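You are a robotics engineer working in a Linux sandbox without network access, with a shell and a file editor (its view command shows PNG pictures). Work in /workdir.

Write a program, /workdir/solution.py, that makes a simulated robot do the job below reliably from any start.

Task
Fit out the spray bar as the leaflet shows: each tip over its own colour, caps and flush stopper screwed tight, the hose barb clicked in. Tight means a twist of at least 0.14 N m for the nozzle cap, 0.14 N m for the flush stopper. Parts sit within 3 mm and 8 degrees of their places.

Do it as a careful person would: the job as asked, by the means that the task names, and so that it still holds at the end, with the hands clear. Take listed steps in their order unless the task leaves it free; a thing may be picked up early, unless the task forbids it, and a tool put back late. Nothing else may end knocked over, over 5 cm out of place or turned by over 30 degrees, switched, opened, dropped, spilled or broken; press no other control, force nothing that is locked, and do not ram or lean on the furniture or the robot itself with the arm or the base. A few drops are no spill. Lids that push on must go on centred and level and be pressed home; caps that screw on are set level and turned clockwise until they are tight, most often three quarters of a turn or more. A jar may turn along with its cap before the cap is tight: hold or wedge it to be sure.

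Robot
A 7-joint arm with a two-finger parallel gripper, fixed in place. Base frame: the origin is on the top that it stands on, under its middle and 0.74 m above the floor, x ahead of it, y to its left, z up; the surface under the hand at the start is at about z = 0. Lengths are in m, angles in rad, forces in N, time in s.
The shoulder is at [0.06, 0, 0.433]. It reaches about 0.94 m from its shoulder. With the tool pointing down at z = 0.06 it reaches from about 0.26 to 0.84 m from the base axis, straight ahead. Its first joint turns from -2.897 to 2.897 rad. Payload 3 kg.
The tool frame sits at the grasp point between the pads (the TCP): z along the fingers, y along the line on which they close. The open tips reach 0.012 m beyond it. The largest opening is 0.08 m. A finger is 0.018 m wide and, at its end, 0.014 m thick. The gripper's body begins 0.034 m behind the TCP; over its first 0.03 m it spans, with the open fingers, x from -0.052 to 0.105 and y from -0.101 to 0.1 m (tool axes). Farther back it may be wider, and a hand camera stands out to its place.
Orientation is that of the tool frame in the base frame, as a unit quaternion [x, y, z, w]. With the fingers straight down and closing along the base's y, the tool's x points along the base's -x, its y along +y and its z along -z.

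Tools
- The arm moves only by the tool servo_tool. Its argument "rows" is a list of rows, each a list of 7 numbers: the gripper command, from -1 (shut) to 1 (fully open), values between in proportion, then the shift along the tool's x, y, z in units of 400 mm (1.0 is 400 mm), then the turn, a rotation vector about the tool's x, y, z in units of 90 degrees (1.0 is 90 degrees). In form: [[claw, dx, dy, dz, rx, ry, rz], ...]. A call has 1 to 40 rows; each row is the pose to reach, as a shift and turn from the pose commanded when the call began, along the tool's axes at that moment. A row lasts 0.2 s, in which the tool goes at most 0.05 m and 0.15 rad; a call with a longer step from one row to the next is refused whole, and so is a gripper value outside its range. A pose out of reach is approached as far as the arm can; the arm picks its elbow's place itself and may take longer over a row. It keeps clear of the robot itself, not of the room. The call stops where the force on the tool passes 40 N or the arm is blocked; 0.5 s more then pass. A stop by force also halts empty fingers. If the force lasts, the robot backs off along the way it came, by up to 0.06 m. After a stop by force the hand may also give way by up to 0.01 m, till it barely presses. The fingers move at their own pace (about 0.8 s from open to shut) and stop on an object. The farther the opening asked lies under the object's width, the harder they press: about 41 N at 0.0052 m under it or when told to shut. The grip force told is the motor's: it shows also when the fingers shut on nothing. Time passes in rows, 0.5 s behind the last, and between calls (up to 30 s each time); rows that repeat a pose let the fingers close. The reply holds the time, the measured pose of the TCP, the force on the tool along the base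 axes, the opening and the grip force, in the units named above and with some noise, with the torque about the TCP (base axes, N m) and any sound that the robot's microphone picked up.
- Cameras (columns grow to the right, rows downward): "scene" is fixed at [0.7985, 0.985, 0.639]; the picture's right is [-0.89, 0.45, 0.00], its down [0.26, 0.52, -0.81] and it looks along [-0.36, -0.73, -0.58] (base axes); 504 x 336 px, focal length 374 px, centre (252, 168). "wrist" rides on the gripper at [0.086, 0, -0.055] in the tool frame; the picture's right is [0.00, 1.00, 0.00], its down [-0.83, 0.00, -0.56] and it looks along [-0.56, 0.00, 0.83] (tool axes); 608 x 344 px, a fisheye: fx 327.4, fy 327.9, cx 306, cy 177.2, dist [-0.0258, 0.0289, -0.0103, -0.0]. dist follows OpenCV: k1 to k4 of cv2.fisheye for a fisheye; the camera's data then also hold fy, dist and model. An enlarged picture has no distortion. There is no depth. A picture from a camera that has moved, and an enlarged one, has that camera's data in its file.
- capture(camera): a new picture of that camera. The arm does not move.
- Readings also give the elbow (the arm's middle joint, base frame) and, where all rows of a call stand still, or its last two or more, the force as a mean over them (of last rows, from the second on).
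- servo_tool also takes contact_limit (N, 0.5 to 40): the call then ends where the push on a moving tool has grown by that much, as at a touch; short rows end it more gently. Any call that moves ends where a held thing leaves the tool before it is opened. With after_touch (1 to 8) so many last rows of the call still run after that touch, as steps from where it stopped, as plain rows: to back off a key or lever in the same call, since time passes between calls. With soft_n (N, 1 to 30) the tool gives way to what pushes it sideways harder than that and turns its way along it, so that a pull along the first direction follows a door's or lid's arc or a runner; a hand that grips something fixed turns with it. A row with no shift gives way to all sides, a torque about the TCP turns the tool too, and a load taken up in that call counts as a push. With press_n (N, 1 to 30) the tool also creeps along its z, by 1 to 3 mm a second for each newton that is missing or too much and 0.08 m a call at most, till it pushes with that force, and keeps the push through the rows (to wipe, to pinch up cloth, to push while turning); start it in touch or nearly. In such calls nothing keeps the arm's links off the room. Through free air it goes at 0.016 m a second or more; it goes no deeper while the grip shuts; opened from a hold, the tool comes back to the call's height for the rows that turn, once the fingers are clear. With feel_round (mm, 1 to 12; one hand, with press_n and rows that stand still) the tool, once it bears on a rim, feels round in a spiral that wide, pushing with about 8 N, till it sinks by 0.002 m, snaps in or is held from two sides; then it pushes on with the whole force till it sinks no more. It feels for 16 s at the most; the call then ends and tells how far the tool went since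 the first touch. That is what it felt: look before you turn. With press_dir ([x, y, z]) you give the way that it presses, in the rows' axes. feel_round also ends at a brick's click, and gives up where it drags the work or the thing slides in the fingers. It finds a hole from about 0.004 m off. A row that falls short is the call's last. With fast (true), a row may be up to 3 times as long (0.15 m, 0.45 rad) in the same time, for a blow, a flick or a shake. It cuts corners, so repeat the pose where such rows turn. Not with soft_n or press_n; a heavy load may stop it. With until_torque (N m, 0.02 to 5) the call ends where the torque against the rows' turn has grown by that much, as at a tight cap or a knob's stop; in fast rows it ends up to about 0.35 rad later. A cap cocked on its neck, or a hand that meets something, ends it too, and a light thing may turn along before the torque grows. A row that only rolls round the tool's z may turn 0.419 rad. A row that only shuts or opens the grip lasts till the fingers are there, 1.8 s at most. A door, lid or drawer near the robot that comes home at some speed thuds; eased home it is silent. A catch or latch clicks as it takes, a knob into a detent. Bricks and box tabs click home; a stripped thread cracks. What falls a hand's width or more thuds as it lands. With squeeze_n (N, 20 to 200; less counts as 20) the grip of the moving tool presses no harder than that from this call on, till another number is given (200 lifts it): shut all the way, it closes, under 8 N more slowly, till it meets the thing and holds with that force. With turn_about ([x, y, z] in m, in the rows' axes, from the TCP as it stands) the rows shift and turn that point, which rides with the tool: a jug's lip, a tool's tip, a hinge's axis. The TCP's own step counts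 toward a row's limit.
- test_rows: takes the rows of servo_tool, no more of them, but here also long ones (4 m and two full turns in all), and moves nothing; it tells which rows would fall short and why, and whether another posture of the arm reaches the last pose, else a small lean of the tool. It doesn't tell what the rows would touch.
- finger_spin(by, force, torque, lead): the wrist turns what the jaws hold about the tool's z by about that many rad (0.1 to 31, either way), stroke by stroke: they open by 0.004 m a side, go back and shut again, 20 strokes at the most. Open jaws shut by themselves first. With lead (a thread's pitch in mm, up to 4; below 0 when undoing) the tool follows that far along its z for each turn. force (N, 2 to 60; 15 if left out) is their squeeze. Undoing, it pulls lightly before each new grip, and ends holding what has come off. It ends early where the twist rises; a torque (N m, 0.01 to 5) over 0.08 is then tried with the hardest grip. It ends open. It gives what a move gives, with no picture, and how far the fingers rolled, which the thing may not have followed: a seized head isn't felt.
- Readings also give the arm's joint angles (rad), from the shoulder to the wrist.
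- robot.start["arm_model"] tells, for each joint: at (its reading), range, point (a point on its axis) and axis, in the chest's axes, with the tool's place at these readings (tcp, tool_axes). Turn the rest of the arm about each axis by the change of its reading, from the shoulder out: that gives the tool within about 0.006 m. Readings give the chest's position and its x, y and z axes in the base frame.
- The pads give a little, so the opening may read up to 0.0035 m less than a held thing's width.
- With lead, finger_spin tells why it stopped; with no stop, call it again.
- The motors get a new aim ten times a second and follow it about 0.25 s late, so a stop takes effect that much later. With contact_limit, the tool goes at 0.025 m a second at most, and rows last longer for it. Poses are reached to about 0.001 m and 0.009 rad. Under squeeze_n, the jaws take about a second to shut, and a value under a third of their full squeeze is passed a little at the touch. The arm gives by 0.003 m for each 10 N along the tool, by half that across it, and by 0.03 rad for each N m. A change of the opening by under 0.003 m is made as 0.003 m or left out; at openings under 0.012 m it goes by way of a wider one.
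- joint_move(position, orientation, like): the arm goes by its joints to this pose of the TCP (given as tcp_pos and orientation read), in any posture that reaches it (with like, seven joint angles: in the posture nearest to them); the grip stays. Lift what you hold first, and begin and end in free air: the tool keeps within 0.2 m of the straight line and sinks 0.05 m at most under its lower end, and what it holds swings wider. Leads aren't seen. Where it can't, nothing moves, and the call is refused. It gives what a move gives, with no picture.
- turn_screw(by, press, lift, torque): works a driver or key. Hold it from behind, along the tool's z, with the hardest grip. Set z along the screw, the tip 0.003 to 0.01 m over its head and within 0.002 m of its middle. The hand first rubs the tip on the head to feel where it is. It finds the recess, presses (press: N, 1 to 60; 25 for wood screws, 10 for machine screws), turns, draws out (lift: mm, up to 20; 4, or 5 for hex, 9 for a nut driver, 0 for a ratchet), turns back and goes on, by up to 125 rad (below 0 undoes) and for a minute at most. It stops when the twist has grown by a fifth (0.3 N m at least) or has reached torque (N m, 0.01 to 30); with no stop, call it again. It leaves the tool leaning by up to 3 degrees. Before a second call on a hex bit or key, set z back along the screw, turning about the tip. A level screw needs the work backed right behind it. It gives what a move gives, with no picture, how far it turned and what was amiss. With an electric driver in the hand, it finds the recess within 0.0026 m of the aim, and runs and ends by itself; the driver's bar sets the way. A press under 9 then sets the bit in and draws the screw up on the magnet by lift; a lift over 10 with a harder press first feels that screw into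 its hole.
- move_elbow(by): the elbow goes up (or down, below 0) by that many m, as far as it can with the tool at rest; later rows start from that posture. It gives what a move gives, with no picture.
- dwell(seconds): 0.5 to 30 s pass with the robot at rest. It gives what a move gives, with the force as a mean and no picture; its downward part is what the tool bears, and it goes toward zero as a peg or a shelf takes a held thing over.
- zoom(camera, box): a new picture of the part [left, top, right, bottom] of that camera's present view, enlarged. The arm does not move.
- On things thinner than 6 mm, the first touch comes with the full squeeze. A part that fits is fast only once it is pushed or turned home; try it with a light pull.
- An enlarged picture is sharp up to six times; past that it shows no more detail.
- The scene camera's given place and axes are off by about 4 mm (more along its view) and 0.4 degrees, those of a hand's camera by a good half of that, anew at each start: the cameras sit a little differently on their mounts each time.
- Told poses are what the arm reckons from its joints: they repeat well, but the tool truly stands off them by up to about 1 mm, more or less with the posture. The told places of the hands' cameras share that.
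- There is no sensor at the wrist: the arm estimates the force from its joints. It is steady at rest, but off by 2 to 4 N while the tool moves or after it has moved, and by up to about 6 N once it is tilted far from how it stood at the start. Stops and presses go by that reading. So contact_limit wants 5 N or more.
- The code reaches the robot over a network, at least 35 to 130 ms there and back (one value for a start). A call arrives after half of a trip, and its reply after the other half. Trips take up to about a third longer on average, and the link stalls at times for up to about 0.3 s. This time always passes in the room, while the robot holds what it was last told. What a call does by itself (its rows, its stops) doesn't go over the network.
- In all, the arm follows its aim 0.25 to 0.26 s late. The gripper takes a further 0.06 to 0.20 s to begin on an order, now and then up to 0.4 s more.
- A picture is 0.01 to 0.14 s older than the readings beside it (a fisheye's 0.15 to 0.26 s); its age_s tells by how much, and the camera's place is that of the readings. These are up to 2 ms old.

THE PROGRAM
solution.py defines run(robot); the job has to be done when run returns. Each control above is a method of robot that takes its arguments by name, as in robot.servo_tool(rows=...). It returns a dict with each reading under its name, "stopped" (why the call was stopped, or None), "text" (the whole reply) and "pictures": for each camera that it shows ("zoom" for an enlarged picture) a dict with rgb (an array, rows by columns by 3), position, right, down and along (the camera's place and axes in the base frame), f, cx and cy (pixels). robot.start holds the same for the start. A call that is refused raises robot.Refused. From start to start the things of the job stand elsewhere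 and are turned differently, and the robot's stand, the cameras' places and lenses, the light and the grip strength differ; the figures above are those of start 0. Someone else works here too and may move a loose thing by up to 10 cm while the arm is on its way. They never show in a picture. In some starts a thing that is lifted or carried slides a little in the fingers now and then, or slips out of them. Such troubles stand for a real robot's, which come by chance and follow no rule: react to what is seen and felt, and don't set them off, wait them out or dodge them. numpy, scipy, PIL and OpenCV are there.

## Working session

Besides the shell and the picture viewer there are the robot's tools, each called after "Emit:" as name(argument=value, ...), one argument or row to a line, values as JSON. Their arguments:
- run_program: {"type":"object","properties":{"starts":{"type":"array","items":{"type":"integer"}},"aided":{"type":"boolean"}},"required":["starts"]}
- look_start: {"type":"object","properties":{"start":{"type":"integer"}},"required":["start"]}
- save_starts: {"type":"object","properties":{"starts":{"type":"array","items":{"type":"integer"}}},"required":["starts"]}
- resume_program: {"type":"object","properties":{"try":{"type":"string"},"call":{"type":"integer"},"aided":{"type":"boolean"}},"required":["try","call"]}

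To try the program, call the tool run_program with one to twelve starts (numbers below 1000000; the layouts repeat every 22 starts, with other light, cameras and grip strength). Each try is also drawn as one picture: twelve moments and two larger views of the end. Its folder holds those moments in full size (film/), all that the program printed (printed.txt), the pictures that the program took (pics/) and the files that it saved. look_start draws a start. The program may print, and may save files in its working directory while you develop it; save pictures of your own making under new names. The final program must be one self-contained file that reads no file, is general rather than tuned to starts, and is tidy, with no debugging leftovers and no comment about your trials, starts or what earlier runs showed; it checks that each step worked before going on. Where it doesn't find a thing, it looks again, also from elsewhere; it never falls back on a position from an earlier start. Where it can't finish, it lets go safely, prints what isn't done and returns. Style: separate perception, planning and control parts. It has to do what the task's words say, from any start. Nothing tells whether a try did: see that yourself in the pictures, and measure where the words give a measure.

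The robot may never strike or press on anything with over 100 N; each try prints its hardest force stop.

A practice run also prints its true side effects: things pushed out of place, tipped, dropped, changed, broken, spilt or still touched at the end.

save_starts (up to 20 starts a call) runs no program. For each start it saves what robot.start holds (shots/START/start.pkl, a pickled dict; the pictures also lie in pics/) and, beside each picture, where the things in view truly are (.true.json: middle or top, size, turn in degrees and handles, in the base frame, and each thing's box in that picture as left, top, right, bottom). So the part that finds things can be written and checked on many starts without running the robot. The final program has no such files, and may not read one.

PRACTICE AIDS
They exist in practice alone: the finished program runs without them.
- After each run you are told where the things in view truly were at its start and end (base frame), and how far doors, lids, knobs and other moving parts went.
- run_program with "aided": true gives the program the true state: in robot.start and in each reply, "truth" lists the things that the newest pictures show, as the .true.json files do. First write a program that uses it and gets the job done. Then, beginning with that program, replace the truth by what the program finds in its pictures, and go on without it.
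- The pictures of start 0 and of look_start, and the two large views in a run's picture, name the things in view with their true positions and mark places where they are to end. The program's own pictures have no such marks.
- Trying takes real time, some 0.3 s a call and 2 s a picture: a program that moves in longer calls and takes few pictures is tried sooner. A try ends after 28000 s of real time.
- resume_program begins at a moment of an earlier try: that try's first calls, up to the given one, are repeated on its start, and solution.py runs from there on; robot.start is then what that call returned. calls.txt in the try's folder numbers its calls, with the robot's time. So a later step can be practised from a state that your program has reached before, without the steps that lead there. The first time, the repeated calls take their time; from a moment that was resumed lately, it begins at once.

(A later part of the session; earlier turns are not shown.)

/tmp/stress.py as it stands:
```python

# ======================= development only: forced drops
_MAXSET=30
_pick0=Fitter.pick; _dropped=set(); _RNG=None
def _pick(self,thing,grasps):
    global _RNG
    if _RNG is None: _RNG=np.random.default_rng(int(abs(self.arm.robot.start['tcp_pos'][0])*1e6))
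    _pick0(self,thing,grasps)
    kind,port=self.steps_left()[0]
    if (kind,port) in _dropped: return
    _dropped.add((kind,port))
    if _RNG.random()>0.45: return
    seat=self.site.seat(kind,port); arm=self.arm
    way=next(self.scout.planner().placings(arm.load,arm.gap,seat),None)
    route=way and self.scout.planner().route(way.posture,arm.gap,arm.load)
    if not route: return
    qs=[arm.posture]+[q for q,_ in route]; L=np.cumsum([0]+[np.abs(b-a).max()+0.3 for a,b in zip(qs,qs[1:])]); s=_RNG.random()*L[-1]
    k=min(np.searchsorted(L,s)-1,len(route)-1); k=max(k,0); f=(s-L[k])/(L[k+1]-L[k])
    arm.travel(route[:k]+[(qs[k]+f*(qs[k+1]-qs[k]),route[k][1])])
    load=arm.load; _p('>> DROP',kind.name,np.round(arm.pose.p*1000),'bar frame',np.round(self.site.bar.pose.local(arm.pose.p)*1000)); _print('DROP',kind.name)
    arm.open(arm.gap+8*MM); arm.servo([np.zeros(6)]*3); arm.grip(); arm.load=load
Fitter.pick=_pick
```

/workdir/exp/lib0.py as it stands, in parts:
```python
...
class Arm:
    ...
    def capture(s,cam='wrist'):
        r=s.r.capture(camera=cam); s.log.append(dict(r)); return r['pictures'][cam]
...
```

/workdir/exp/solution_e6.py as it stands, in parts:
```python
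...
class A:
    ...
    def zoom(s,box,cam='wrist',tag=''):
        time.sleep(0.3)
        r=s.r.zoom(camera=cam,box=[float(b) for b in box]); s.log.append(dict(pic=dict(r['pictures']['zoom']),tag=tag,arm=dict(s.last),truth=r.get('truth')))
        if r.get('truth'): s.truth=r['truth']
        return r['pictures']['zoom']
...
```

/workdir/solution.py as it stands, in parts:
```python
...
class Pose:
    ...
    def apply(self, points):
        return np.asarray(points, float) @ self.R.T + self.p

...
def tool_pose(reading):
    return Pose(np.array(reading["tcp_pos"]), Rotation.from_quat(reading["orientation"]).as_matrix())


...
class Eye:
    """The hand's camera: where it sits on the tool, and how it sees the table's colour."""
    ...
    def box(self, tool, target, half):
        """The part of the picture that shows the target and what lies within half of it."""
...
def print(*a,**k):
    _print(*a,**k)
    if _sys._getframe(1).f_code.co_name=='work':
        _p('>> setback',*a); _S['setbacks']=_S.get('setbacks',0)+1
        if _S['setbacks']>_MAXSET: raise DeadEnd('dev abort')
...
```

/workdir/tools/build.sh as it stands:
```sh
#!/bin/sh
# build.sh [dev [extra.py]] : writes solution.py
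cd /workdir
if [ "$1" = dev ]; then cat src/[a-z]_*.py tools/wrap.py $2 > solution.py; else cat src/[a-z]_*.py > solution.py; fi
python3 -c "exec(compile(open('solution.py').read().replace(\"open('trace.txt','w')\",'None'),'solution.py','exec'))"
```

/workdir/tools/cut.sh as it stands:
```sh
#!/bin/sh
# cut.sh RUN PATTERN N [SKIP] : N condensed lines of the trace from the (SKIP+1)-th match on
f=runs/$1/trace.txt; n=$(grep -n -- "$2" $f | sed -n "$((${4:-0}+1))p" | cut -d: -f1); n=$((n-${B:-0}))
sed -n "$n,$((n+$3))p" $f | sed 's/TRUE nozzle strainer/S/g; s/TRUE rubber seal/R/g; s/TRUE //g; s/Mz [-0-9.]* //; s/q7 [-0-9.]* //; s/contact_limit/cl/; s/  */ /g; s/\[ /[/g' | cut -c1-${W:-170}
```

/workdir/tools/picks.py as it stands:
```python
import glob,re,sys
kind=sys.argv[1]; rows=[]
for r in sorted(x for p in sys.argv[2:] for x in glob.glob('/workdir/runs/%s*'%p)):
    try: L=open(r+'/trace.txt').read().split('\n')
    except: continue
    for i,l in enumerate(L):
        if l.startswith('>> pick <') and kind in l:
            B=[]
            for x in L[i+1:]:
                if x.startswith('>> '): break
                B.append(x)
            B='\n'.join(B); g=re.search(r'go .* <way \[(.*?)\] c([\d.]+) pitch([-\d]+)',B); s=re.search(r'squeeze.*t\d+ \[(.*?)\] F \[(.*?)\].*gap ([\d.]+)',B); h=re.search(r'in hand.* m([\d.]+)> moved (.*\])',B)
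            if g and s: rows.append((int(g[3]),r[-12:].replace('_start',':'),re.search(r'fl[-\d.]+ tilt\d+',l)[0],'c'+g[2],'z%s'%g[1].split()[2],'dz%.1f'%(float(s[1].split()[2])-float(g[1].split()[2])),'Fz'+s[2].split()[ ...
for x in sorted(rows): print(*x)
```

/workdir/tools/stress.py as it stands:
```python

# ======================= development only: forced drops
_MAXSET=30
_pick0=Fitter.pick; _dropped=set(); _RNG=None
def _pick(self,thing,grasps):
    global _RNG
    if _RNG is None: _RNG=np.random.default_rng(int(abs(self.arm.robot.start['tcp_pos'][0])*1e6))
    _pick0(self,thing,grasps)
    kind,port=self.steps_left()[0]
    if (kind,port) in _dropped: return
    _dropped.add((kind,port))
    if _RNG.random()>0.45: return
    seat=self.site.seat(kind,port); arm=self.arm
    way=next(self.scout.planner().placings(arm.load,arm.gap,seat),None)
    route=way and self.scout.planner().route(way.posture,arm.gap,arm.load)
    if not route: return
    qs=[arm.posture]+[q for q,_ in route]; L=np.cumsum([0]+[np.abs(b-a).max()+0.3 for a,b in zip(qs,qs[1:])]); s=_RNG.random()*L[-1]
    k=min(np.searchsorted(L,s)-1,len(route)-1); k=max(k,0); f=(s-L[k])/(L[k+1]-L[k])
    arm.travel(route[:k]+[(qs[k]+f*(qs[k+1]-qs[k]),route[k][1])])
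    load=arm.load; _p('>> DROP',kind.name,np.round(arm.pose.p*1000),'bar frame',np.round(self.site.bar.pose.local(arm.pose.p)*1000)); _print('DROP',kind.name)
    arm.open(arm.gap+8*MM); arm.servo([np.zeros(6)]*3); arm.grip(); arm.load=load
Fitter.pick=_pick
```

Emit:
run_program(
  starts=[132,133,134,135,136,137,138,140,141,142,173],
  aided=true,
)

```text
start 132: the program ran to its end; ended at 1101 s after 593 calls; force stops 2, the hardest at 40 N; side effects: none; picture: runs/039_start132/film.png
truly, at the start (base frame, m): nozzle strainer middle [0.694, 0.371, 0.017], turned -89.0 degrees; rubber seal middle [0.682, 0.548, 0.017], turned -135.0 degrees; green nozzle tip middle [0.196, -0.02, 0.013], turned 160.0 degrees; nozzle strainer middle [0.632, 0.335, 0.017], turned 43.0 degrees; rubber seal middle [0.647, 0.513, 0.017], turned -135.0 degrees; purple nozzle tip middle [0.368, 0.1, 0.008], turned -150.0 degrees; nozzle strainer middle [0.48, 0.233, 0.017], turned 107.0 degrees; rubber seal middle [0.612, 0.477, 0.017], turned -135.0 degrees; yellow nozzle tip middle [0.41, 0.168, 0.008], turned 42.0 degrees; nozzle cap middle [0.253, -0.091, 0.01], turned 83.0 degrees; nozzle cap middle [0.246, 0.192, 0.01], turned -120.0 degrees; nozzle cap middle [0.427, 0.087, 0.01], turned 28.0 degrees; hose barb middle [0.38, 0.376, 0.009], turned -170.0 degrees; flush stopper middle [0.473, 0.451, 0.008], turned 131.0 degrees; leaflet middle [0.682, 0.124, 0.133], turned -138.0 degrees; orange nozzle tip middle [0.249, 0.016, 0.019], turned -135.0 degrees
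truly, at the end (base frame, m): green nozzle tip middle [0.196, -0.02, 0.013], turned 160.0 degrees; nozzle strainer middle [0.435, 0.272, 0.071], turned 23.0 degrees; rubber seal middle [0.503, 0.499, 0.008], turned 0.0 degrees; purple nozzle tip middle [0.368, 0.1, 0.008], turned -150.0 degrees; nozzle strainer middle [0.499, 0.336, 0.071], turned -30.0 degrees; yellow nozzle tip middle [0.41, 0.168, 0.008], turned 42.0 degrees; nozzle cap middle [0.253, -0.091, 0.01], turned 83.0 degrees; nozzle cap middle [0.246, 0.192, 0.01], turned -120.0 degrees; nozzle cap middle [0.427, 0.087, 0.01], turned 28.0 degrees; hose barb middle [0.38, 0.376, 0.009], turned -170.0 degrees; flush stopper middle [0.473, 0.451, 0.008], turned 131.0 degrees; orange nozzle tip middle [0.249, 0.016, 0.019], turned -135.0 degrees
DROP strainer
strainer, third nozzle: it slipped out of the fingers
DROP seal
seal, first nozzle: no free way leads there
DROP seal
seal, middle nozzle: no free way leads there
seal, middle nozzle: the fingers missed it
seal, middle nozzle: the fingers met something
seal, middle nozzle: the fingers missed it
seal, middle nozzle: it isn't where it was
seal, middle nozzle: the fingers missed it
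seal, middle nozzle: the fingers missed it
seal, middle nozzle: the fingers missed it
seal, middle nozzle: the fingers missed it
seal, middle nozzle: the fingers missed it
seal, middle nozzle: the fingers missed it
Giving up: no seal can be found
Not done: seal (middle nozzle), seal (third nozzle), yellow tip (first nozzle), purple tip (middle nozzle), green tip (third nozzle), cap (first nozzle), cap (middle nozzle), cap (third nozzle), hose barb (IN), flush stopper (FLUSH)
real 1452 s views 196

start 133: the program ran to its end; ended at 644 s after 327 calls; force stops 0; side effects: none; picture: runs/039_start133/film.png
truly, at the start (base frame, m): nozzle strainer middle [0.575, 0.583, 0.017], turned -137.0 degrees; rubber seal middle [0.718, 0.442, 0.017], turned -135.0 degrees; green nozzle tip middle [0.406, 0.008, 0.008], turned 60.0 degrees; nozzle strainer middle [0.571, 0.378, 0.017], turned -78.0 degrees; rubber seal middle [0.682, 0.407, 0.017], turned -135.0 degrees; purple nozzle tip middle [0.325, 0.006, 0.008], turned 106.0 degrees; nozzle strainer middle [0.684, 0.267, 0.017], turned -87.0 degrees; rubber seal middle [0.647, 0.371, 0.017], turned -135.0 degrees; yellow nozzle tip middle [0.225, -0.231, 0.008], turned -157.0 degrees; nozzle cap middle [0.362, -0.132, 0.01], turned 114.0 degrees; nozzle cap middle [0.4, -0.077, 0.01], turned -38.0 degrees; nozzle cap middle [0.46, 0.033, 0.01], turned -172.0 degrees; hose barb middle [0.465, -0.052, 0.009], turned -97.0 degrees; flush stopper middle [0.297, 0.219, 0.008], turned 14.0 degrees; leaflet middle [0.661, -0.097, 0.133], turned -131.0 degrees; orange nozzle tip middle [0.284, -0.091, 0.019], turned -135.0 degrees
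truly, at the end (base frame, m): nozzle strainer middle [0.534, 0.23, 0.071], turned 150.0 degrees; yellow nozzle tip middle [0.225, -0.231, 0.008], turned -157.0 degrees; nozzle cap middle [0.362, -0.132, 0.01], turned 114.0 degrees; nozzle cap middle [0.4, -0.077, 0.01], turned -38.0 degrees; nozzle cap middle [0.46, 0.033, 0.01], turned -172.0 degrees; hose barb middle [0.465, -0.052, 0.009], turned -97.0 degrees; flush stopper middle [0.297, 0.219, 0.008], turned 14.0 degrees
DROP strainer
strainer, middle nozzle: it slipped out of the fingers
DROP seal
seal, third nozzle: no free way leads there
Giving up: no seal can be found
Not done: seal (third nozzle), yellow tip (first nozzle), purple tip (middle nozzle), green tip (third nozzle), cap (first nozzle), cap (middle nozzle), cap (third nozzle), hose barb (IN), flush stopper (FLUSH)
real 920 s views 98

start 134: the program ran to its end; ended at 683 s after 353 calls; force stops 0; side effects: none; picture: runs/039_start134/film.png
truly, at the start (base frame, m): nozzle strainer middle [0.605, -0.113, 0.017], turned -115.0 degrees; green nozzle tip middle [0.196, -0.117, 0.008], turned -52.0 degrees; nozzle strainer middle [0.545, -0.055, 0.017], turned -101.0 degrees; purple nozzle tip middle [0.3, -0.281, 0.008], turned -54.0 degrees; nozzle strainer middle [0.359, -0.267, 0.017], turned -36.0 degrees; yellow nozzle tip middle [0.233, -0.307, 0.008], turned -39.0 degrees; nozzle cap middle [0.31, -0.375, 0.01], turned 87.0 degrees; nozzle cap middle [0.441, -0.054, 0.01], turned 125.0 degrees; nozzle cap middle [0.211, -0.399, 0.01], turned 109.0 degrees; hose barb middle [0.662, -0.3, 0.009], turned 93.0 degrees; flush stopper middle [0.458, -0.136, 0.008], turned -81.0 degrees; leaflet middle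 [0.513, -0.557, 0.133], turned -170.0 degrees; orange nozzle tip middle [0.137, -0.265, 0.019], turned 180.0 degrees; measuring jug middle [-0.07, -0.62, 0.073], turned 163.0 degrees
truly, at the end (base frame, m): nozzle strainer middle [0.45, -0.215, 0.071], turned 68.0 degrees; rubber seal middle [0.675, -0.172, 0.008], turned -10.0 degrees; green nozzle tip middle [0.196, -0.117, 0.008], turned -52.0 degrees; nozzle strainer middle [0.54, -0.215, 0.071], turned -104.0 degrees; nozzle strainer middle [0.36, -0.215, 0.071], turned -40.0 degrees; rubber seal middle [0.36, -0.215, 0.081], turned 101.0 degrees; yellow nozzle tip middle [0.233, -0.307, 0.008], turned -39.0 degrees; nozzle cap middle [0.31, -0.375, 0.01], turned 87.0 degrees; nozzle cap middle [0.441, -0.054, 0.01], turned 125.0 degrees; nozzle cap middle [0.211, -0.399, 0.01], turned 109.0 degrees; hose barb middle [0.662, -0.3, 0.009], turned 93.0 degrees; flush stopper middle [0.458, -0.136, 0.008], turned -81.0 degrees
DROP strainer
strainer, middle nozzle: it slipped out of the fingers
DROP strainer
strainer, third nozzle: it slipped out of the fingers
DROP seal
seal, first nozzle: no free way leads there
DROP seal
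seal, middle nozzle: no free way leads there
Giving up: no seal can be found
Not done: seal (middle nozzle), seal (third nozzle), yellow tip (first nozzle), purple tip (middle nozzle), green tip (third nozzle), cap (first nozzle), cap (middle nozzle), cap (third nozzle), hose barb (IN), flush stopper (FLUSH)
real 968 s views 107

start 135: the program ran to its end; ended at 1357 s after 733 calls; force stops 2, the hardest at 40 N; side effects: none; picture: runs/039_start135/film.png
truly, at the start (base frame, m): nozzle strainer middle [0.578, 0.519, 0.017], turned 98.0 degrees; rubber seal middle [0.753, 0.477, 0.017], turned -135.0 degrees; green nozzle tip middle [0.482, 0.04, 0.008], turned -177.0 degrees; nozzle strainer middle [0.525, 0.327, 0.017], turned 85.0 degrees; rubber seal middle [0.718, 0.442, 0.017], turned -135.0 degrees; purple nozzle tip middle [0.256, -0.178, 0.008], turned 99.0 degrees; nozzle strainer middle [0.494, 0.285, 0.017], turned -125.0 degrees; rubber seal middle [0.682, 0.407, 0.017], turned -135.0 degrees; yellow nozzle tip middle [0.49, 0.104, 0.008], turned -173.0 degrees; nozzle cap middle [0.372, 0.254, 0.01], turned 111.0 degrees; nozzle cap middle [0.311, 0.089, 0.01], turned -127.0 degrees; nozzle cap middle [0.388, -0.137, 0.01], turned -83.0 degrees; hose barb middle [0.444, 0.331, 0.009], turned 56.0 degrees; flush stopper middle [0.426, -0.048, 0.008], turned -171.0 degrees
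truly, at the end (base frame, m): nozzle strainer middle [0.569, 0.266, 0.071], turned 36.0 degrees; rubber seal middle [0.506, 0.202, 0.081], turned 147.0 degrees; green nozzle tip middle [0.482, 0.04, 0.008], turned -177.0 degrees; nozzle strainer middle [0.506, 0.201, 0.071], turned -45.0 degrees; rubber seal middle [0.71, 0.41, 0.007], turned -113.0 degrees; purple nozzle tip middle [0.256, -0.178, 0.008], turned 99.0 degrees; nozzle strainer middle [0.442, 0.138, 0.071], turned -162.0 degrees; rubber seal middle [0.442, 0.138, 0.081], turned 137.0 degrees; yellow nozzle tip middle [0.49, 0.104, 0.008], turned -173.0 degrees; nozzle cap middle [0.372, 0.254, 0.01], turned 111.0 degrees; nozzle cap middle [0.311, 0.089, 0.01], turned -127.0 degrees; nozzle cap middle [0.388, -0.137, 0.01], turned -83.0 degrees; hose barb middle [0.444, 0.331, 0.009], turned 56.0 degrees; flush stopper middle [0.426, -0.048, 0.008], turned -171.0 degrees
DROP strainer
strainer, middle nozzle: it slipped out of the fingers
seal, first nozzle: stopped on the way: stopped in row 4: the held thing left the tool; the commanded pose is now the measured one
seal, first nozzle: it slipped out of the fingers
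seal, middle nozzle: the fingers missed it
seal, middle nozzle: the fingers missed it
seal, middle nozzle: the fingers missed it
seal, middle nozzle: the fingers missed it
seal, middle nozzle: the fingers met something
seal, middle nozzle: it slipped out of the fingers
seal, third nozzle: the fingers missed it
seal, third nozzle: the fingers missed it
seal, third nozzle: the fingers missed it
seal, third nozzle: the fingers met something
seal, third nozzle: the fingers missed it
seal, third nozzle: the fingers missed it
seal, third nozzle: the fingers missed it
seal, third nozzle: the fingers missed it
seal, third nozzle: the fingers met something
seal, third nozzle: the fingers missed it
seal, third nozzle: the fingers missed it
seal, third nozzle: the fingers met something
seal, third nozzle: the fingers missed it
Giving up: the seal doesn't go onto the third nozzle
Not done: seal (third nozzle), yellow tip (first nozzle), purple tip (middle nozzle), green tip (third nozzle), cap (first nozzle), cap (middle nozzle), cap (third nozzle), hose barb (IN), flush stopper (FLUSH)
real 1654 s views 239

start 136: the program ran to its end; ended at 1174 s after 669 calls; force stops 2, the hardest at 40 N; side effects: none; picture: runs/039_start136/film.png
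truly, at the start (base frame, m): nozzle strainer middle [0.637, 0.569, 0.017], turned -58.0 degrees; rubber seal middle [0.718, 0.442, 0.017], turned -135.0 degrees; green nozzle tip middle [0.4, -0.096, 0.008], turned -55.0 degrees; nozzle strainer middle [0.513, 0.325, 0.017], turned 29.0 degrees; rubber seal middle [0.682, 0.406, 0.017], turned -135.0 degrees; purple nozzle tip middle [0.211, -0.199, 0.008], turned -101.0 degrees; nozzle strainer middle [0.432, 0.264, 0.017], turned 174.0 degrees; yellow nozzle tip middle [0.526, -0.024, 0.008], turned -100.0 degrees; nozzle cap middle [0.261, 0.204, 0.01], turned 90.0 degrees; nozzle cap middle [0.38, 0.024, 0.01], turned 38.0 degrees; nozzle cap middle [0.448, -0.013, 0.01], turned 48.0 degrees; hose barb middle [0.86, 0.233, 0.009], turned 116.0 degrees; flush stopper middle [0.614, 0.153, 0.008], turned -70.0 degrees
truly, at the end (base frame, m): nozzle strainer middle [0.534, 0.229, 0.071], turned -72.0 degrees; rubber seal middle [0.662, 0.179, 0.002], turned -177.0 degrees; nozzle strainer middle [0.47, 0.166, 0.071], turned 156.0 degrees; rubber seal middle [0.47, 0.166, 0.081], turned -162.0 degrees; yellow nozzle tip middle [0.526, -0.024, 0.008], turned -100.0 degrees; nozzle cap middle [0.261, 0.204, 0.01], turned 90.0 degrees; nozzle cap middle [0.38, 0.024, 0.01], turned 38.0 degrees; nozzle cap middle [0.448, -0.013, 0.01], turned 48.0 degrees; hose barb middle [0.86, 0.233, 0.009], turned 116.0 degrees; flush stopper middle [0.614, 0.153, 0.008], turned -70.0 degrees; leaflet middle [0.733, -0.062, 0.133], turned -136.0 degrees
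DROP strainer
strainer, first nozzle: it slipped out of the fingers
DROP strainer
strainer, third nozzle: it slipped out of the fingers
DROP seal
seal, middle nozzle: no free way leads there
seal, middle nozzle: the fingers missed it
seal, middle nozzle: the fingers missed it
seal, third nozzle: the fingers missed it
seal, third nozzle: the fingers missed it
seal, third nozzle: the fingers missed it
seal, third nozzle: the fingers missed it
seal, third nozzle: the fingers missed it
seal, third nozzle: the fingers missed it
seal, third nozzle: the fingers missed it
seal, third nozzle: the fingers missed it
seal, third nozzle: the fingers missed it
seal, third nozzle: the fingers missed it
seal, third nozzle: the fingers missed it
seal, third nozzle: the fingers missed it
seal, third nozzle: the fingers missed it
Giving up: the seal doesn't go onto the third nozzle
Not done: seal (third nozzle), yellow tip (first nozzle), purple tip (middle nozzle), green tip (third nozzle), cap (first nozzle), cap (middle nozzle), cap (third nozzle), hose barb (IN), flush stopper (FLUSH)
real 1529 s views 210

start 137: the program ran to its end; ended at 882 s after 375 calls; force stops 0; side effects: none; picture: runs/039_start137/film.png
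truly, at the start (base frame, m): nozzle strainer middle [0.415, 0.452, 0.017], turned -64.0 degrees; rubber seal middle [0.682, 0.548, 0.017], turned -135.0 degrees; green nozzle tip middle [0.287, 0.277, 0.008], turned -111.0 degrees; nozzle strainer middle [0.523, 0.611, 0.017], turned -57.0 degrees; rubber seal middle [0.647, 0.513, 0.017], turned -135.0 degrees; purple nozzle tip middle [0.365, 0.062, 0.008], turned -9.0 degrees; nozzle strainer middle [0.687, 0.259, 0.017], turned -59.0 degrees; rubber seal middle [0.612, 0.477, 0.017], turned -135.0 degrees; yellow nozzle tip middle [0.35, 0.31, 0.008], turned -21.0 degrees; nozzle cap middle [0.468, 0.103, 0.01], turned -123.0 degrees; nozzle cap middle [0.334, -0.021, 0.01], turned 146.0 degrees; nozzle cap middle [0.26, 0.125, 0.01], turned -126.0 degrees; hose barb middle [0.699, 0.425, 0.009], turned -54.0 degrees; flush stopper middle [0.447, 0.402, 0.008], turned -57.0 degrees
truly, at the end (base frame, m): nozzle strainer middle [0.435, 0.273, 0.071], turned -101.0 degrees; rubber seal middle [0.682, 0.548, 0.017], turned -135.0 degrees; green nozzle tip middle [0.287, 0.277, 0.008], turned -111.0 degrees; nozzle strainer middle [0.435, 0.301, 0.008], turned 126.0 degrees; rubber seal middle [0.647, 0.513, 0.017], turned -135.0 degrees; purple nozzle tip middle [0.365, 0.062, 0.008], turned -9.0 degrees; nozzle strainer middle [0.372, 0.209, 0.071], turned -98.0 degrees; rubber seal middle [0.612, 0.477, 0.017], turned -135.0 degrees; yellow nozzle tip middle [0.35, 0.31, 0.008], turned -21.0 degrees; nozzle cap middle [0.468, 0.103, 0.01], turned -123.0 degrees; nozzle cap middle [0.334, -0.021, 0.01], turned 146.0 degrees; nozzle cap middle [0.26, 0.125, 0.01], turned -126.0 degrees; hose barb middle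 [0.699, 0.425, 0.009], turned -54.0 degrees; flush stopper middle [0.447, 0.402, 0.008], turned -57.0 degrees; orange nozzle tip middle [0.249, 0.016, 0.019], turned -135.0 degrees; leaflet middle [0.666, 0.029, 0.133], turned -137.0 degrees
DROP strainer
strainer, middle nozzle: it slipped out of the fingers
strainer, third nozzle: no free way leads there
strainer, third nozzle: no free way leads there
strainer, third nozzle: no free way leads there
strainer, third nozzle: no free way leads there
strainer, third nozzle: no free way leads there
strainer, third nozzle: no free way leads there
strainer, third nozzle: no free way leads there
strainer, third nozzle: no free way leads there
strainer, third nozzle: no free way leads there
strainer, third nozzle: no free way leads there
strainer, third nozzle: no free way leads there
strainer, third nozzle: no free way leads there
strainer, third nozzle: no free way leads there
Giving up: the strainer doesn't go onto the third nozzle
Not done: strainer (third nozzle), seal (first nozzle), seal (middle nozzle), seal (third nozzle), yellow tip (first nozzle), purple tip (middle nozzle), green tip (third nozzle), cap (first nozzle), cap (middle nozzle), cap (third nozzle), hose barb (IN), flush stopper (FLUSH)
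real 1263 s views 130

start 138: the program ran to its end; ended at 627 s after 292 calls; force stops 1, the hardest at 40 N; side effects: none; picture: runs/039_start138/film.png
truly, at the start (base frame, m): nozzle strainer middle [0.623, 0.217, 0.017], turned 140.0 degrees; rubber seal middle [0.682, 0.548, 0.017], turned -135.0 degrees; green nozzle tip middle [0.458, 0.153, 0.008], turned 0.0 degrees; nozzle strainer middle [0.624, 0.291, 0.017], turned -82.0 degrees; rubber seal middle [0.647, 0.513, 0.017], turned -135.0 degrees; purple nozzle tip middle [0.299, 0.042, 0.013], turned -54.0 degrees; nozzle strainer middle [0.576, 0.636, 0.017], turned -62.0 degrees; rubber seal middle [0.612, 0.477, 0.017], turned -135.0 degrees; yellow nozzle tip middle [0.373, 0.044, 0.008], turned 90.0 degrees; nozzle cap middle [0.411, -0.005, 0.01], turned -138.0 degrees; nozzle cap middle [0.301, 0.249, 0.01], turned 173.0 degrees; nozzle cap middle [0.178, 0.047, 0.01], turned -23.0 degrees; hose barb middle [0.345, -0.032, 0.009], turned 110.0 degrees; flush stopper middle [0.522, 0.308, 0.008], turned 164.0 degrees; leaflet middle [0.754, 0.13, 0.133], turned -144.0 degrees; orange nozzle tip middle [0.249, 0.016, 0.019], turned -135.0 degrees
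truly, at the end (base frame, m): green nozzle tip middle [0.458, 0.153, 0.008], turned 0.0 degrees; rubber seal middle [0.372, 0.208, 0.081], turned -38.0 degrees; purple nozzle tip middle [0.299, 0.042, 0.013], turned -54.0 degrees; nozzle strainer middle [0.499, 0.335, 0.071], turned -43.0 degrees; yellow nozzle tip middle [0.373, 0.044, 0.008], turned 90.0 degrees; nozzle cap middle [0.411, -0.005, 0.01], turned -138.0 degrees; nozzle cap middle [0.301, 0.249, 0.01], turned 173.0 degrees; nozzle cap middle [0.178, 0.047, 0.01], turned -23.0 degrees; hose barb middle [0.345, -0.032, 0.009], turned 110.0 degrees; flush stopper middle [0.522, 0.308, 0.008], turned 164.0 degrees; orange nozzle tip middle [0.249, 0.016, 0.019], turned -135.0 degrees
DROP seal
seal, third nozzle: no free way leads there
Giving up: no seal can be found
Not done: seal (third nozzle), yellow tip (first nozzle), purple tip (middle nozzle), green tip (third nozzle), cap (first nozzle), cap (middle nozzle), cap (third nozzle), hose barb (IN), flush stopper (FLUSH)
real 895 s views 90

start 140: the program ran to its end; ended at 605 s after 297 calls; force stops 0; side effects: none; picture: runs/039_start140/film.png
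truly, at the start (base frame, m): nozzle strainer middle [0.657, 0.498, 0.017], turned 26.0 degrees; rubber seal middle [0.753, 0.477, 0.017], turned -135.0 degrees; green nozzle tip middle [0.39, -0.063, 0.008], turned 14.0 degrees; nozzle strainer middle [0.796, 0.282, 0.017], turned 107.0 degrees; rubber seal middle [0.718, 0.442, 0.017], turned -135.0 degrees; nozzle strainer middle [0.744, 0.228, 0.017], turned 93.0 degrees; rubber seal middle [0.682, 0.406, 0.017], turned -135.0 degrees; yellow nozzle tip middle [0.404, 0.238, 0.008], turned -66.0 degrees; nozzle cap middle [0.587, 0.193, 0.01], turned 88.0 degrees; nozzle cap middle [0.421, -0.179, 0.01], turned -4.0 degrees; nozzle cap middle [0.315, 0.217, 0.01], turned 105.0 degrees; hose barb middle [0.499, 0.253, 0.009], turned -81.0 degrees; flush stopper middle [0.449, 0.033, 0.008], turned 35.0 degrees; leaflet middle [0.703, -0.05, 0.133], turned -127.0 degrees; orange nozzle tip middle [0.32, -0.055, 0.019], turned -135.0 degrees
truly, at the end (base frame, m): nozzle strainer middle [0.442, 0.138, 0.071], turned -48.0 degrees; rubber seal middle [0.573, 0.267, 0.085], turned 174.0 degrees; green nozzle tip middle [0.39, -0.063, 0.008], turned 14.0 degrees; nozzle strainer middle [0.569, 0.266, 0.071], turned -171.0 degrees; rubber seal middle [0.442, 0.138, 0.081], turned -90.0 degrees; nozzle strainer middle [0.506, 0.201, 0.071], turned 96.0 degrees; rubber seal middle [0.506, 0.201, 0.081], turned -88.0 degrees; yellow nozzle tip middle [0.404, 0.238, 0.008], turned -66.0 degrees; nozzle cap middle [0.587, 0.193, 0.01], turned 88.0 degrees; nozzle cap middle [0.421, -0.179, 0.01], turned -4.0 degrees; nozzle cap middle [0.315, 0.217, 0.01], turned 105.0 degrees; hose barb middle [0.499, 0.253,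 0.009], turned -81.0 degrees; flush stopper middle [0.449, 0.033, 0.008], turned 35.0 degrees
DROP strainer
strainer, third nozzle: it slipped out of the fingers
DROP seal
seal, third nozzle: no free way leads there
Giving up: no seal can be found
Not done: seal (third nozzle), yellow tip (first nozzle), purple tip (middle nozzle), green tip (third nozzle), cap (first nozzle), cap (middle nozzle), cap (third nozzle), hose barb (IN), flush stopper (FLUSH)
real 867 s views 95

start 141: the program ran to its end; ended at 489 s after 247 calls; force stops 0; side effects: none; picture: runs/039_start141/film.png
truly, at the start (base frame, m): nozzle strainer middle [0.752, -0.244, 0.007], turned -25.0 degrees; rubber seal middle [0.82, -0.145, 0.017], turned -180.0 degrees; green nozzle tip middle [0.365, -0.072, 0.008], turned -98.0 degrees; nozzle strainer middle [0.897, -0.091, 0.017], turned -68.0 degrees; rubber seal middle [0.77, -0.145, 0.017], turned -180.0 degrees; purple nozzle tip middle [0.318, -0.293, 0.008], turned -78.0 degrees; nozzle strainer middle [0.595, -0.242, 0.017], turned 53.0 degrees; rubber seal middle [0.72, -0.145, 0.017], turned -180.0 degrees; yellow nozzle tip middle [0.282, -0.224, 0.008], turned 68.0 degrees; nozzle cap middle [0.439, -0.003, 0.01], turned 95.0 degrees; nozzle cap middle [0.259, -0.021, 0.01], turned 112.0 degrees; nozzle cap middle [0.255, -0.284, 0.01], turned 142.0 degrees; hose barb middle [0.513, -0.033, 0.009], turned -50.0 degrees; flush stopper middle [0.061, -0.259, 0.008], turned -162.0 degrees
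truly, at the end (base frame, m): nozzle strainer middle [0.667, -0.41, 0.01], turned -62.0 degrees; rubber seal middle [0.82, -0.145, 0.017], turned -180.0 degrees; green nozzle tip middle [0.365, -0.072, 0.008], turned -98.0 degrees; nozzle strainer middle [0.45, -0.165, 0.071], turned 75.0 degrees; rubber seal middle [0.77, -0.145, 0.017], turned -180.0 degrees; purple nozzle tip middle [0.318, -0.293, 0.008], turned -78.0 degrees; nozzle strainer middle [0.36, -0.165, 0.071], turned 101.0 degrees; rubber seal middle [0.72, -0.145, 0.017], turned -180.0 degrees; yellow nozzle tip middle [0.282, -0.224, 0.008], turned 68.0 degrees; nozzle cap middle [0.439, -0.003, 0.01], turned 95.0 degrees; nozzle cap middle [0.259, -0.021, 0.01], turned 112.0 degrees; nozzle cap middle [0.255, -0.284, 0.01], turned 142.0 degrees; hose barb middle [0.513, -0.033, 0.009], turned -50.0 degrees; flush stopper middle [0.061, -0.259, 0.008], turned -162.0 degrees
DROP strainer
strainer, first nozzle: it slipped out of the fingers
DROP strainer
strainer, middle nozzle: it slipped out of the fingers
Giving up: no strainer can be found
Not done: strainer (third nozzle), seal (first nozzle), seal (middle nozzle), seal (third nozzle), yellow tip (first nozzle), purple tip (middle nozzle), green tip (third nozzle), cap (first nozzle), cap (middle nozzle), cap (third nozzle), hose barb (IN), flush stopper (FLUSH)
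real 675 s views 75

start 142: the program ran to its end; ended at 2142 s after 798 calls; force stops 1, the hardest at 40 N; side effects: none; picture: runs/039_start142/film.png
truly, at the start (base frame, m): nozzle strainer middle [0.626, 0.456, 0.017], turned 16.0 degrees; rubber seal middle [0.753, 0.477, 0.017], turned -135.0 degrees; green nozzle tip middle [0.327, -0.108, 0.008], turned 179.0 degrees; nozzle strainer middle [0.475, 0.312, 0.017], turned 150.0 degrees; rubber seal middle [0.718, 0.442, 0.017], turned -135.0 degrees; purple nozzle tip middle [0.342, 0.085, 0.008], turned -108.0 degrees; nozzle strainer middle [0.672, 0.229, 0.017], turned -95.0 degrees; rubber seal middle [0.682, 0.406, 0.017], turned -135.0 degrees; yellow nozzle tip middle [0.498, 0.018, 0.008], turned -60.0 degrees; nozzle cap middle [0.451, 0.047, 0.01], turned 92.0 degrees; nozzle cap middle [0.281, -0.191, 0.01], turned 50.0 degrees; nozzle cap middle [0.581, -0.107, 0.01], turned 14.0 degrees; hose barb middle [0.595, 0.157, 0.014], turned -160.0 degrees; flush stopper middle [0.51, 0.294, 0.008], turned -115.0 degrees; orange nozzle tip middle [0.32, -0.055, 0.019], turned -135.0 degrees; leaflet middle [0.779, 0.07, 0.133], turned -125.0 degrees
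truly, at the end (base frame, m): nozzle strainer middle [0.569, 0.265, 0.071], turned -60.0 degrees; rubber seal middle [0.506, 0.201, 0.081], turned 163.0 degrees; rubber seal middle [0.741, 0.457, 0.007], turned 67.0 degrees; flush stopper middle [0.51, 0.294, 0.008], turned -115.0 degrees; leaflet middle [0.779, 0.07, 0.133], turned -125.0 degrees
DROP strainer
strainer, middle nozzle: it slipped out of the fingers
DROP seal
seal, middle nozzle: no free way leads there
seal, middle nozzle: the fingers missed it
seal, third nozzle: it can't be taken so that it fits
seal, third nozzle: no free way leads there
seal, third nozzle: no free way leads there
seal, third nozzle: no free way leads there
seal, third nozzle: no free way leads there
seal, third nozzle: no free way leads there
seal, third nozzle: no free way leads there
seal, third nozzle: no free way leads there
seal, third nozzle: no free way leads there
seal, third nozzle: no free way leads there
seal, third nozzle: no free way leads there
seal, third nozzle: no free way leads there
seal, third nozzle: no free way leads there
Giving up: the seal doesn't go onto the third nozzle
Not done: seal (third nozzle), yellow tip (first nozzle), purple tip (middle nozzle), green tip (third nozzle), cap (first nozzle), cap (middle nozzle), cap (third nozzle), hose barb (IN), flush stopper (FLUSH)
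real 2758 s views 188

start 173: the program ran to its end; ended at 1549 s after 902 calls; force stops 0; side effects: none; picture: runs/039_start173/film.png
truly, at the start (base frame, m): nozzle strainer middle [0.718, 0.271, 0.017], turned -101.0 degrees; rubber seal middle [0.647, 0.442, 0.017], turned -135.0 degrees; green nozzle tip middle [0.217, -0.166, 0.008], turned 75.0 degrees; nozzle strainer middle [0.409, 0.217, 0.017], turned -16.0 degrees; rubber seal middle [0.612, 0.406, 0.017], turned -135.0 degrees; purple nozzle tip middle [0.137, -0.232, 0.008], turned 40.0 degrees; nozzle strainer middle [0.748, 0.479, 0.017], turned -137.0 degrees; rubber seal middle [0.576, 0.371, 0.017], turned -135.0 degrees; yellow nozzle tip middle [0.402, -0.015, 0.008], turned 127.0 degrees; nozzle cap middle [0.253, 0.147, 0.01], turned 106.0 degrees; nozzle cap middle [0.299, 0.194, 0.01], turned -145.0 degrees; nozzle cap middle [0.361, 0.062, 0.01], turned -70.0 degrees; hose barb middle [0.339, -0.062, 0.009], turned -82.0 degrees; flush stopper middle [0.425, 0.125, 0.008], turned -97.0 degrees; leaflet middle [0.675, -0.035, 0.133], turned -129.0 degrees; orange nozzle tip middle [0.214, -0.091, 0.019], turned -135.0 degrees
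truly, at the end (base frame, m): nozzle strainer middle [0.407, 0.166, 0.081], turned -92.0 degrees; green nozzle tip middle [0.217, -0.166, 0.008], turned 75.0 degrees; nozzle strainer middle [0.336, 0.103, 0.071], turned -44.0 degrees; purple nozzle tip middle [0.137, -0.232, 0.008], turned 40.0 degrees; nozzle strainer middle [0.361, 0.326, 0.007], turned -98.0 degrees; yellow nozzle tip middle [0.402, -0.015, 0.008], turned 127.0 degrees; nozzle cap middle [0.253, 0.147, 0.01], turned 106.0 degrees; nozzle cap middle [0.299, 0.194, 0.01], turned -145.0 degrees; nozzle cap middle [0.361, 0.062, 0.01], turned -70.0 degrees; hose barb middle [0.339, -0.062, 0.009], turned -82.0 degrees; flush stopper middle [0.425, 0.125, 0.008], turned -97.0 degrees
DROP strainer
strainer, first nozzle: it slipped out of the fingers
strainer, middle nozzle: stopped on the way: stopped in row 4: the held thing left the tool; the commanded pose is now the measured one
strainer, middle nozzle: it doesn't sit right
strainer, middle nozzle: it doesn't go in
strainer, middle nozzle: it doesn't go in
strainer, middle nozzle: it doesn't go in
strainer, middle nozzle: it doesn't go in
strainer, middle nozzle: the fingers missed it
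strainer, middle nozzle: it doesn't go in
strainer, middle nozzle: it doesn't go in
strainer, middle nozzle: it doesn't go in
strainer, middle nozzle: stopped on the way: stopped in row 4: the held thing left the tool; the commanded pose is now the measured one
strainer, middle nozzle: it doesn't go in
strainer, middle nozzle: it has shifted in the fingers
Giving up: the strainer doesn't go onto the middle nozzle
Not done: strainer (middle nozzle), strainer (third nozzle), seal (first nozzle), seal (middle nozzle), seal (third nozzle), yellow tip (first nozzle), purple tip (middle nozzle), green tip (third nozzle), cap (first nozzle), cap (middle nozzle), cap (third nozzle), hose barb (IN), flush stopper (FLUSH)
real 2027 s views 242
```

```bash
cd /workdir && export PYTHONPATH=$PYTHONPATH:.; grep -H "^>> DROP" runs/039_*/trace.txt | sed 's/runs.039_start//; s/.trace.txt:>> DROP//; s/  */ /g'; python3 tools/picks.py seal 039 | grep -v "fl1[3-6]" | sed 's/  */ /g' | head -50
```

```text
132 strainer [485. 258. 107.] bar frame [ 26. -45. 107.]
132 seal [555. 363. 362.] bar frame [149. -20. 362.]
132 seal [587. 416. 109.] bar frame [209. -5. 109.]
133 strainer [569. 355. 118.] bar frame [203. 63. 118.]
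133 seal [589. 295. 116.] bar frame [175. 8. 115.]
134 strainer [ 546. -162. 115.] bar frame [ 96. 52. 116.]
134 strainer [552. -90. 138.] bar frame [102. 124. 138.]
134 seal [ 580. -207. 159.] bar frame [130. 8. 159.]
134 seal [ 604. -216. 200.] bar frame [154. -1. 200.]
135 strainer [521. 256. 121.] bar frame [ 49. 28. 121.]
136 strainer [513. 323. 115.] bar frame [141. 81. 115.]
136 strainer [600. 320. 130.] bar frame [200. 17. 130.]
136 seal [619. 279. 112.] bar frame [185. -25. 112.]
137 strainer [483. 352. 173.] bar frame [ 91. 22. 173.]
138 seal [588. 429. 171.] bar frame [218. 4. 171.]
140 strainer [636. 284. 197.] bar frame [151. -32. 197.]
140 seal [572. 265. 190.] bar frame [ 92. -0. 190.]
141 strainer [ 660. -179. 345.] bar frame [210. -14. 346.]
141 strainer [ 707. -179. 340.] bar frame [257. -14. 341.]
142 strainer [543. 232. 165.] bar frame [ 48. -5. 165.]
142 seal [717. 433. 99.] bar frame [313. 14. 99.]
173 strainer [704. 280. 194.] bar frame [ 295. -134. 194.]
0 039:132 fl0.0 tilt0 c3.0 z13. dz-0.6 Fz1.5 gap25.5 MISS
0 039:132 fl0.0 tilt0 c3.1 z13. dz-0.6 Fz7.4 gap8.1 MISS
0 039:132 fl0.0 tilt0 c3.4 z13. dz-0.6 Fz1.0 gap8.1 MISS
0 039:132 fl0.0 tilt0 c3.5 z13. dz-0.7 Fz0.5 gap7.8 MISS
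0 039:132 fl0.0 tilt0 c6.6 z13. dz-0.7 Fz1.2 gap8.1 MISS
0 039:132 fl0.0 tilt0 c6.9 z13. dz-0.8 Fz7.5 gap8.1 MISS
0 039:132 fl0.0 tilt0 c7.4 z13. dz-0.7 Fz7.0 gap1.5 MISS
0 039:132 fl0.0 tilt0 c8.2 z13. dz-0.8 Fz5.4 gap7.8 MISS
0 039:135 fl5.0 tilt0 c13.5 z18. dz-0.6 Fz0.2 gap7.8 MISS
0 039:135 fl5.0 tilt0 c14.0 z18. dz-0.1 Fz0.0 gap7.8 MISS
0 039:135 fl5.0 tilt0 c14.0 z18. dz-0.5 Fz1.5 gap15.7 MISS
0 039:135 fl5.0 tilt0 c14.2 z18. dz-0.3 Fz0.8 gap8.1 MISS
0 039:135 fl5.0 tilt0 c14.4 z18. dz-0.4 Fz0.5 gap8.1 MISS
0 039:135 fl5.0 tilt0 c18.4 z18. dz-0.4 Fz0.5 gap8.4 MISS
0 039:135 fl5.0 tilt0 c19.0 z18. dz-0.6 Fz0.4 gap7.8 MISS
0 039:135 fl5.0 tilt0 c19.9 z18. dz-0.7 Fz7.2 gap7.8 MISS
0 039:135 fl5.0 tilt0 c22.9 z18. dz-0.4 Fz0.1 gap8.1 MISS
0 039:135 fl5.0 tilt0 c23.6 z18. dz-0.4 Fz1.9 gap8.1 MISS
0 039:135 fl5.0 tilt0 c25.5 z18. dz-0.5 Fz2.1 gap8.1 MISS
0 039:135 fl5.0 tilt0 c5.0 z18. dz-0.5 Fz2.6 gap19.4 MISS
0 039:135 fl5.0 tilt0 c5.2 z18. dz-0.3 Fz0.5 gap8.1 MISS
0 039:135 fl5.0 tilt0 c5.6 z18. dz-0.4 Fz5.1 gap7.8 MISS
0 039:135 fl5.0 tilt0 c9.5 z18. dz0.2 Fz1.9 gap7.8 MISS
0 039:136 fl-0.0 tilt0 c11.4 z12.9 dz-0.6 Fz2.1 gap7.7 MISS
0 039:136 fl-0.0 tilt0 c13.3 z12.9 dz-0.5 Fz3.7 gap7.9 MISS
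0 039:136 fl-0.0 tilt0 c15.4 z12.9 dz0.1 Fz2.5 gap7.9 MISS
0 039:136 fl-0.0 tilt0 c16.2 z12.9 dz-0.1 Fz3.6 gap7.7 MISS
0 039:136 fl-0.0 tilt0 c16.7 z12.9 dz-0.6 Fz6.0 gap7.9 MISS
0 039:136 fl-0.0 tilt0 c3.0 z12.9 dz-0.5 Fz9.0 gap7.7 MISS
0 039:136 fl-0.0 tilt0 c3.1 z12.9 dz-0.5 Fz1.8 gap7.7 MISS
0 039:136 fl-0.0 tilt0 c5.7 z12.9 dz-0.2 Fz0.6 gap8.2 MISS
0 039:136 fl-0.0 tilt0 c5.7 z12.9 dz-0.2 Fz2.9 gap8.2 MISS
0 039:136 fl-0.0 tilt0 c9.9 z12.9 dz-0.5 Fz1.5 gap7.7 MISS
0 039:136 fl-0.1 tilt0 c12.3 z12.9 dz-0.7 Fz9.0 gap7.9 MISS
0 039:136 fl-0.1 tilt0 c3.1 z12.9 dz-0.4 Fz1.4 gap8.2 MISS
0 039:136 fl-0.1 tilt0 c5.6 z12.9 dz-0.5 Fz1.2 gap26.6 MISS
0 039:136 fl-0.1 tilt0 c9.5 z12.9 dz-0.4 Fz2.2 gap8.4 MISS
0 039:136 fl-0.1 tilt0 c9.7 z12.9 dz-0.5 Fz2.3 gap7.9 MISS
0 039:142 fl4.9 tilt0 c5.0 z17.9 dz-0.5 Fz9.2 gap0.0 MISS
```

```bash
cd /workdir && W=210 tools/cut.sh 039_start136 "^>> pick <seal" 22 5
```

```text
>> pick <seal [662.3 179.3 1.4] fl-0.0 tilt0 yaw1 m0.97> chain
 #350 servo 1 t669 [659.9 182.6 86.9] F [-0.6, -1.0, 2.8] gap 28.6 (1.7s)
 #351 servo 5 t671 [658.5 183.7 199.5] F [1.0, 0.5, 1.6] gap 28.6 (1.4s)
 steer dq [-0.05 -0.26 0.04 0.11 0.29 0.1 -0.5 ] qoff 0.19 
 #352 servo 6 t673 [660.9 178.9 72.3] F [0.4, -1.0, 1.2] gap 28.6 (1.3s)
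 steer dq [0.26 0.27 -0.27 -0.09 0.24 -0.2 -0.62] qoff 0.40 
 go chain -> <way [662.3 179.3 12.9] c3.1 pitch-0 yaw140 n2 gap29> (4.7s)
 #354 view 101 R [0.662, 0.179, 0.002] tilt180 yaw178.0 z[0.0, 0.003]
 fit [<view 101>] <seal [662.2 179.6 1.4] fl-0.1 tilt1 yaw1 m1.00> moved [-0.1 0.4 -0. ]
 #355 servo 21 {'cl': 7} t678 [660.7 179.9 12.4] F [-0.3, -2.7, 2.7] gap 28.6 ['stopped in row 21: the force on the tool changed by as much as was asked; the commanded pose now lies on the r'] (3.5s)
 feel_along [[662.2 179.6 72.9] [662.2 179.6 10.4]] -> 0.0028 (3.5s)
 #356 servo 1 {'squeeze_n': 20} t680 [660.7 180. 12.4] F [-0.2, -2.6, 1.8] gap 7.7 (2.3s)
 #357 servo 1 t681 [660.7 180. 12.4] F [-0.1, -2.5, 2.0] gap 28.8 (1.2s)
 #358 servo 5 t682 [661.4 178.5 72.1] F [-0.2, 0.2, 0.7] gap 28.8 (1.3s)
 ! pick Setback the fingers missed it
 ! do Setback the fingers missed it
>> setback seal, third nozzle: the fingers missed it
>> do strainer third nozzle
 #359 servo 5 t684 [661.4 177.1 170.9] F [1.0, -1.3, 0.6] gap 28.8 (1.5s)
 steer dq [-0.02 -0.23 0.04 0.09 0.11 0.13 -0.07] qoff 0.05 
 #360 joint 0 t686 [584.3 214.4 199.7] F [0.5, -0.3, 1.5] gap 28.8 qerr0.03 (1.1s)
 #361 servo 3 t687 [544.3 224.6 146.8] F [0.9, -1.2, 0.1] gap 28.8 (1.0s)
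 steer dq [0.15 0.08 -0.11 0.04 0.23 -0.04 -0.25] qoff 0.20 
```

```bash
cd /workdir && W=190 tools/cut.sh 039_start136 "^>> pick <seal" 30 0 | grep -v "steer dq"
```

```text
>> pick <seal [718.4 441.3 16.6] fl15.2 tilt0 yaw0 m0.95> chain
 #222 servo 1 t443 [714.2 443.6 99.8] F [1.4, -0.6, 1.8] gap 28.6 (1.8s)
 #223 servo 9 t445 [718.9 444.3 87. ] F [1.6, -0.8, 0.9] gap 28.6 (1.6s)
 go chain -> <way [719.4 444. 27.4] c4.0 pitch12 yaw70 n2 gap29> (4.3s)
 #225 view 59 R [0.718, 0.442, 0.017] tilt0 yaw-135.0 z[0.015, 0.018]
 fit [<view 59>] <seal [718.5 443.4 16.7] fl15.1 tilt1 yaw0 m1.00> moved [0.1 2. 0.1]
 #226 servo 21 {'cl': 7} t450 [719.3 445.8 26.9] F [1.1, -1.6, 2.4] gap 28.6 (3.5s)
 feel_along [[719.5 446. 87.5] [719.5 446. 27.5]] -> 0.0000 (3.5s)
 #227 servo 1 {'squeeze_n': 20} t452 [719.3 445.6 26.8] F [1.2, -1.1, 2.5] gap 14.9 (1.7s)
 #228 servo 5 t454 [719. 445.8 86.6] F [0.5, -1.9, 0.5] gap 14.9 (3.0s)
 #229 view 60 R [0.718, 0.442, 0.077] tilt2 yaw-134.0 z[0.075, 0.078]
 in hand <seal [718.4 443.4 76.7] fl75.0 tilt1 yaw0 m1.00> moved [-0. -0. -0.2] [-1.4 0.1 0.1] (0.1s)
>> put [407.1 102.4 78.9] first nozzle
 #230 servo 25 t460 [403.5 102.6 138.9] F [0.7, -2.2, 0.3] gap 14.9 (9.6s)
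 go generator -> <way [404.4 103. 94.1] c1.6 pitch13 yaw160 n2 gap23> (10.4s)
 #232 view 61 R [0.408, 0.102, 0.129] tilt0 yaw-44.0 z[0.127, 0.13]
 in hand <seal [406.6 102.1 128.5] fl127.0 tilt0 yaw90 m1.00> moved [-0. -0. 0.1] [-0.1 0.1 -0. ] (0.0s)
 #233 servo 19 {'cl': 9} t465 [404.1 102.9 98. ] F [-0.6, -1.2, 2.7] gap 14.9 ['stopped in row 18: the force on the tool changed by as much as was asked; the commanded pose now lies on the r
 feel_along [[404.4 103. 139.1] [404.4 103. 93.6]] 0.0116 9 -> 0.0047 (7.0s)
 #234 servo 4 t466 [403.4 102.6 138.9] F [-0.9, -1.1, 0.5] gap 14.9 (2.3s)
 #235 view 62 R [0.407, 0.101, 0.128] tilt1 yaw-44.0 z[0.127, 0.13]
 in hand <seal [406.4 102.1 128.5] fl127.0 tilt0 yaw90 m1.00> moved [-0. -0. -0.] [0. 0. -0.] (0.0s)
 #236 servo 19 {'cl': 9} t472 [402.6 103.1 93.2] F [0.5, 0.0, 4.3] gap 14.9 ['stopped in row 19: the force on the tool changed by as much as was asked; the commanded pose now lies on the r']
 feel_along [[403.4 103.4 139.1] [403.4 103.4 93.6]] 0.0116 9 -> 0.0004 (7.7s)
 #237 servo 1 t473 [402.6 103.1 93.2] F [0.1, 0.2, 3.9] gap 23.0 (1.9s)
 #238 servo 5 t475 [402.7 103.1 138.9] F [0.5, -1.2, 0.3] gap 23.0 (1.2s)
>> check_seal <seal [407.1 102.4 80.4] fl78.9 tilt0 yaw90 m1.00> first nozzle
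 #239 view 63 R [0.406, 0.102, 0.081] tilt0 yaw-42.0 z[0.079, 0.082] S [0.406, 0.102, 0.071] tilt0 yaw-87.0 z[0.054, 0.087]
 seal_state <view 63> <seal [407.1 102.4 80.4] fl78.9 tilt0 yaw90 m1.00> Site first nozzle -> flat (1.5s)
```

```bash
cd /workdir && grep -n " 67[3-9]\.\| 68[0-2]\." runs/039_start136/calls.txt | cut -c1-100; cat > /tmp/x1.py <<'E'
def run(robot):
    r={**robot.start,'pictures':robot.capture(camera="wrist")['pictures']}
    eye=Eye(r); n=[0]
    def shot(l,tag):
        time.sleep(0.4); t=tool_pose(l)
        z=robot.zoom(camera='wrist',box=eye.box(t,t.apply([0,0,0.011]),0.02))
        print(tag,np.round(l['tcp_pos'],4),l['wrist_force'],l['finger_gap'],l['finger_force'],[(t['centre'],t['tilt']) for t in z['truth'] if 'seal' in t['name']])
        cv2.imwrite('z%d.png'%n[0],z['pictures']['zoom']['rgb'][...,::-1]); n[0]+=1
    shot(r,'start')
    for gap in (17,13): shot(robot.servo_tool(rows=[[gap/40-1,0,0,0,0,0,0]]),gap)
    l=robot.servo_tool(rows=[[-1,0,0,0,0,0,0]],squeeze_n=20); shot(l,'shut')
    l=robot.servo_tool(rows=[[-1,0,0,-0.01,0,0,0],[-1,0,0,-0.03,0,0,0],[-1,0,0,-0.06,0,0,0]]); shot(l,'lift')
E
cat src/[a-z]_*.py /tmp/x1.py > solution.py
```

```text
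354:354 673.1 s zoom
355:355 678.2 s servo_tool
356:356 679.9 s servo_tool
357:357 680.9 s servo_tool
358:358 682.5 s servo_tool
```

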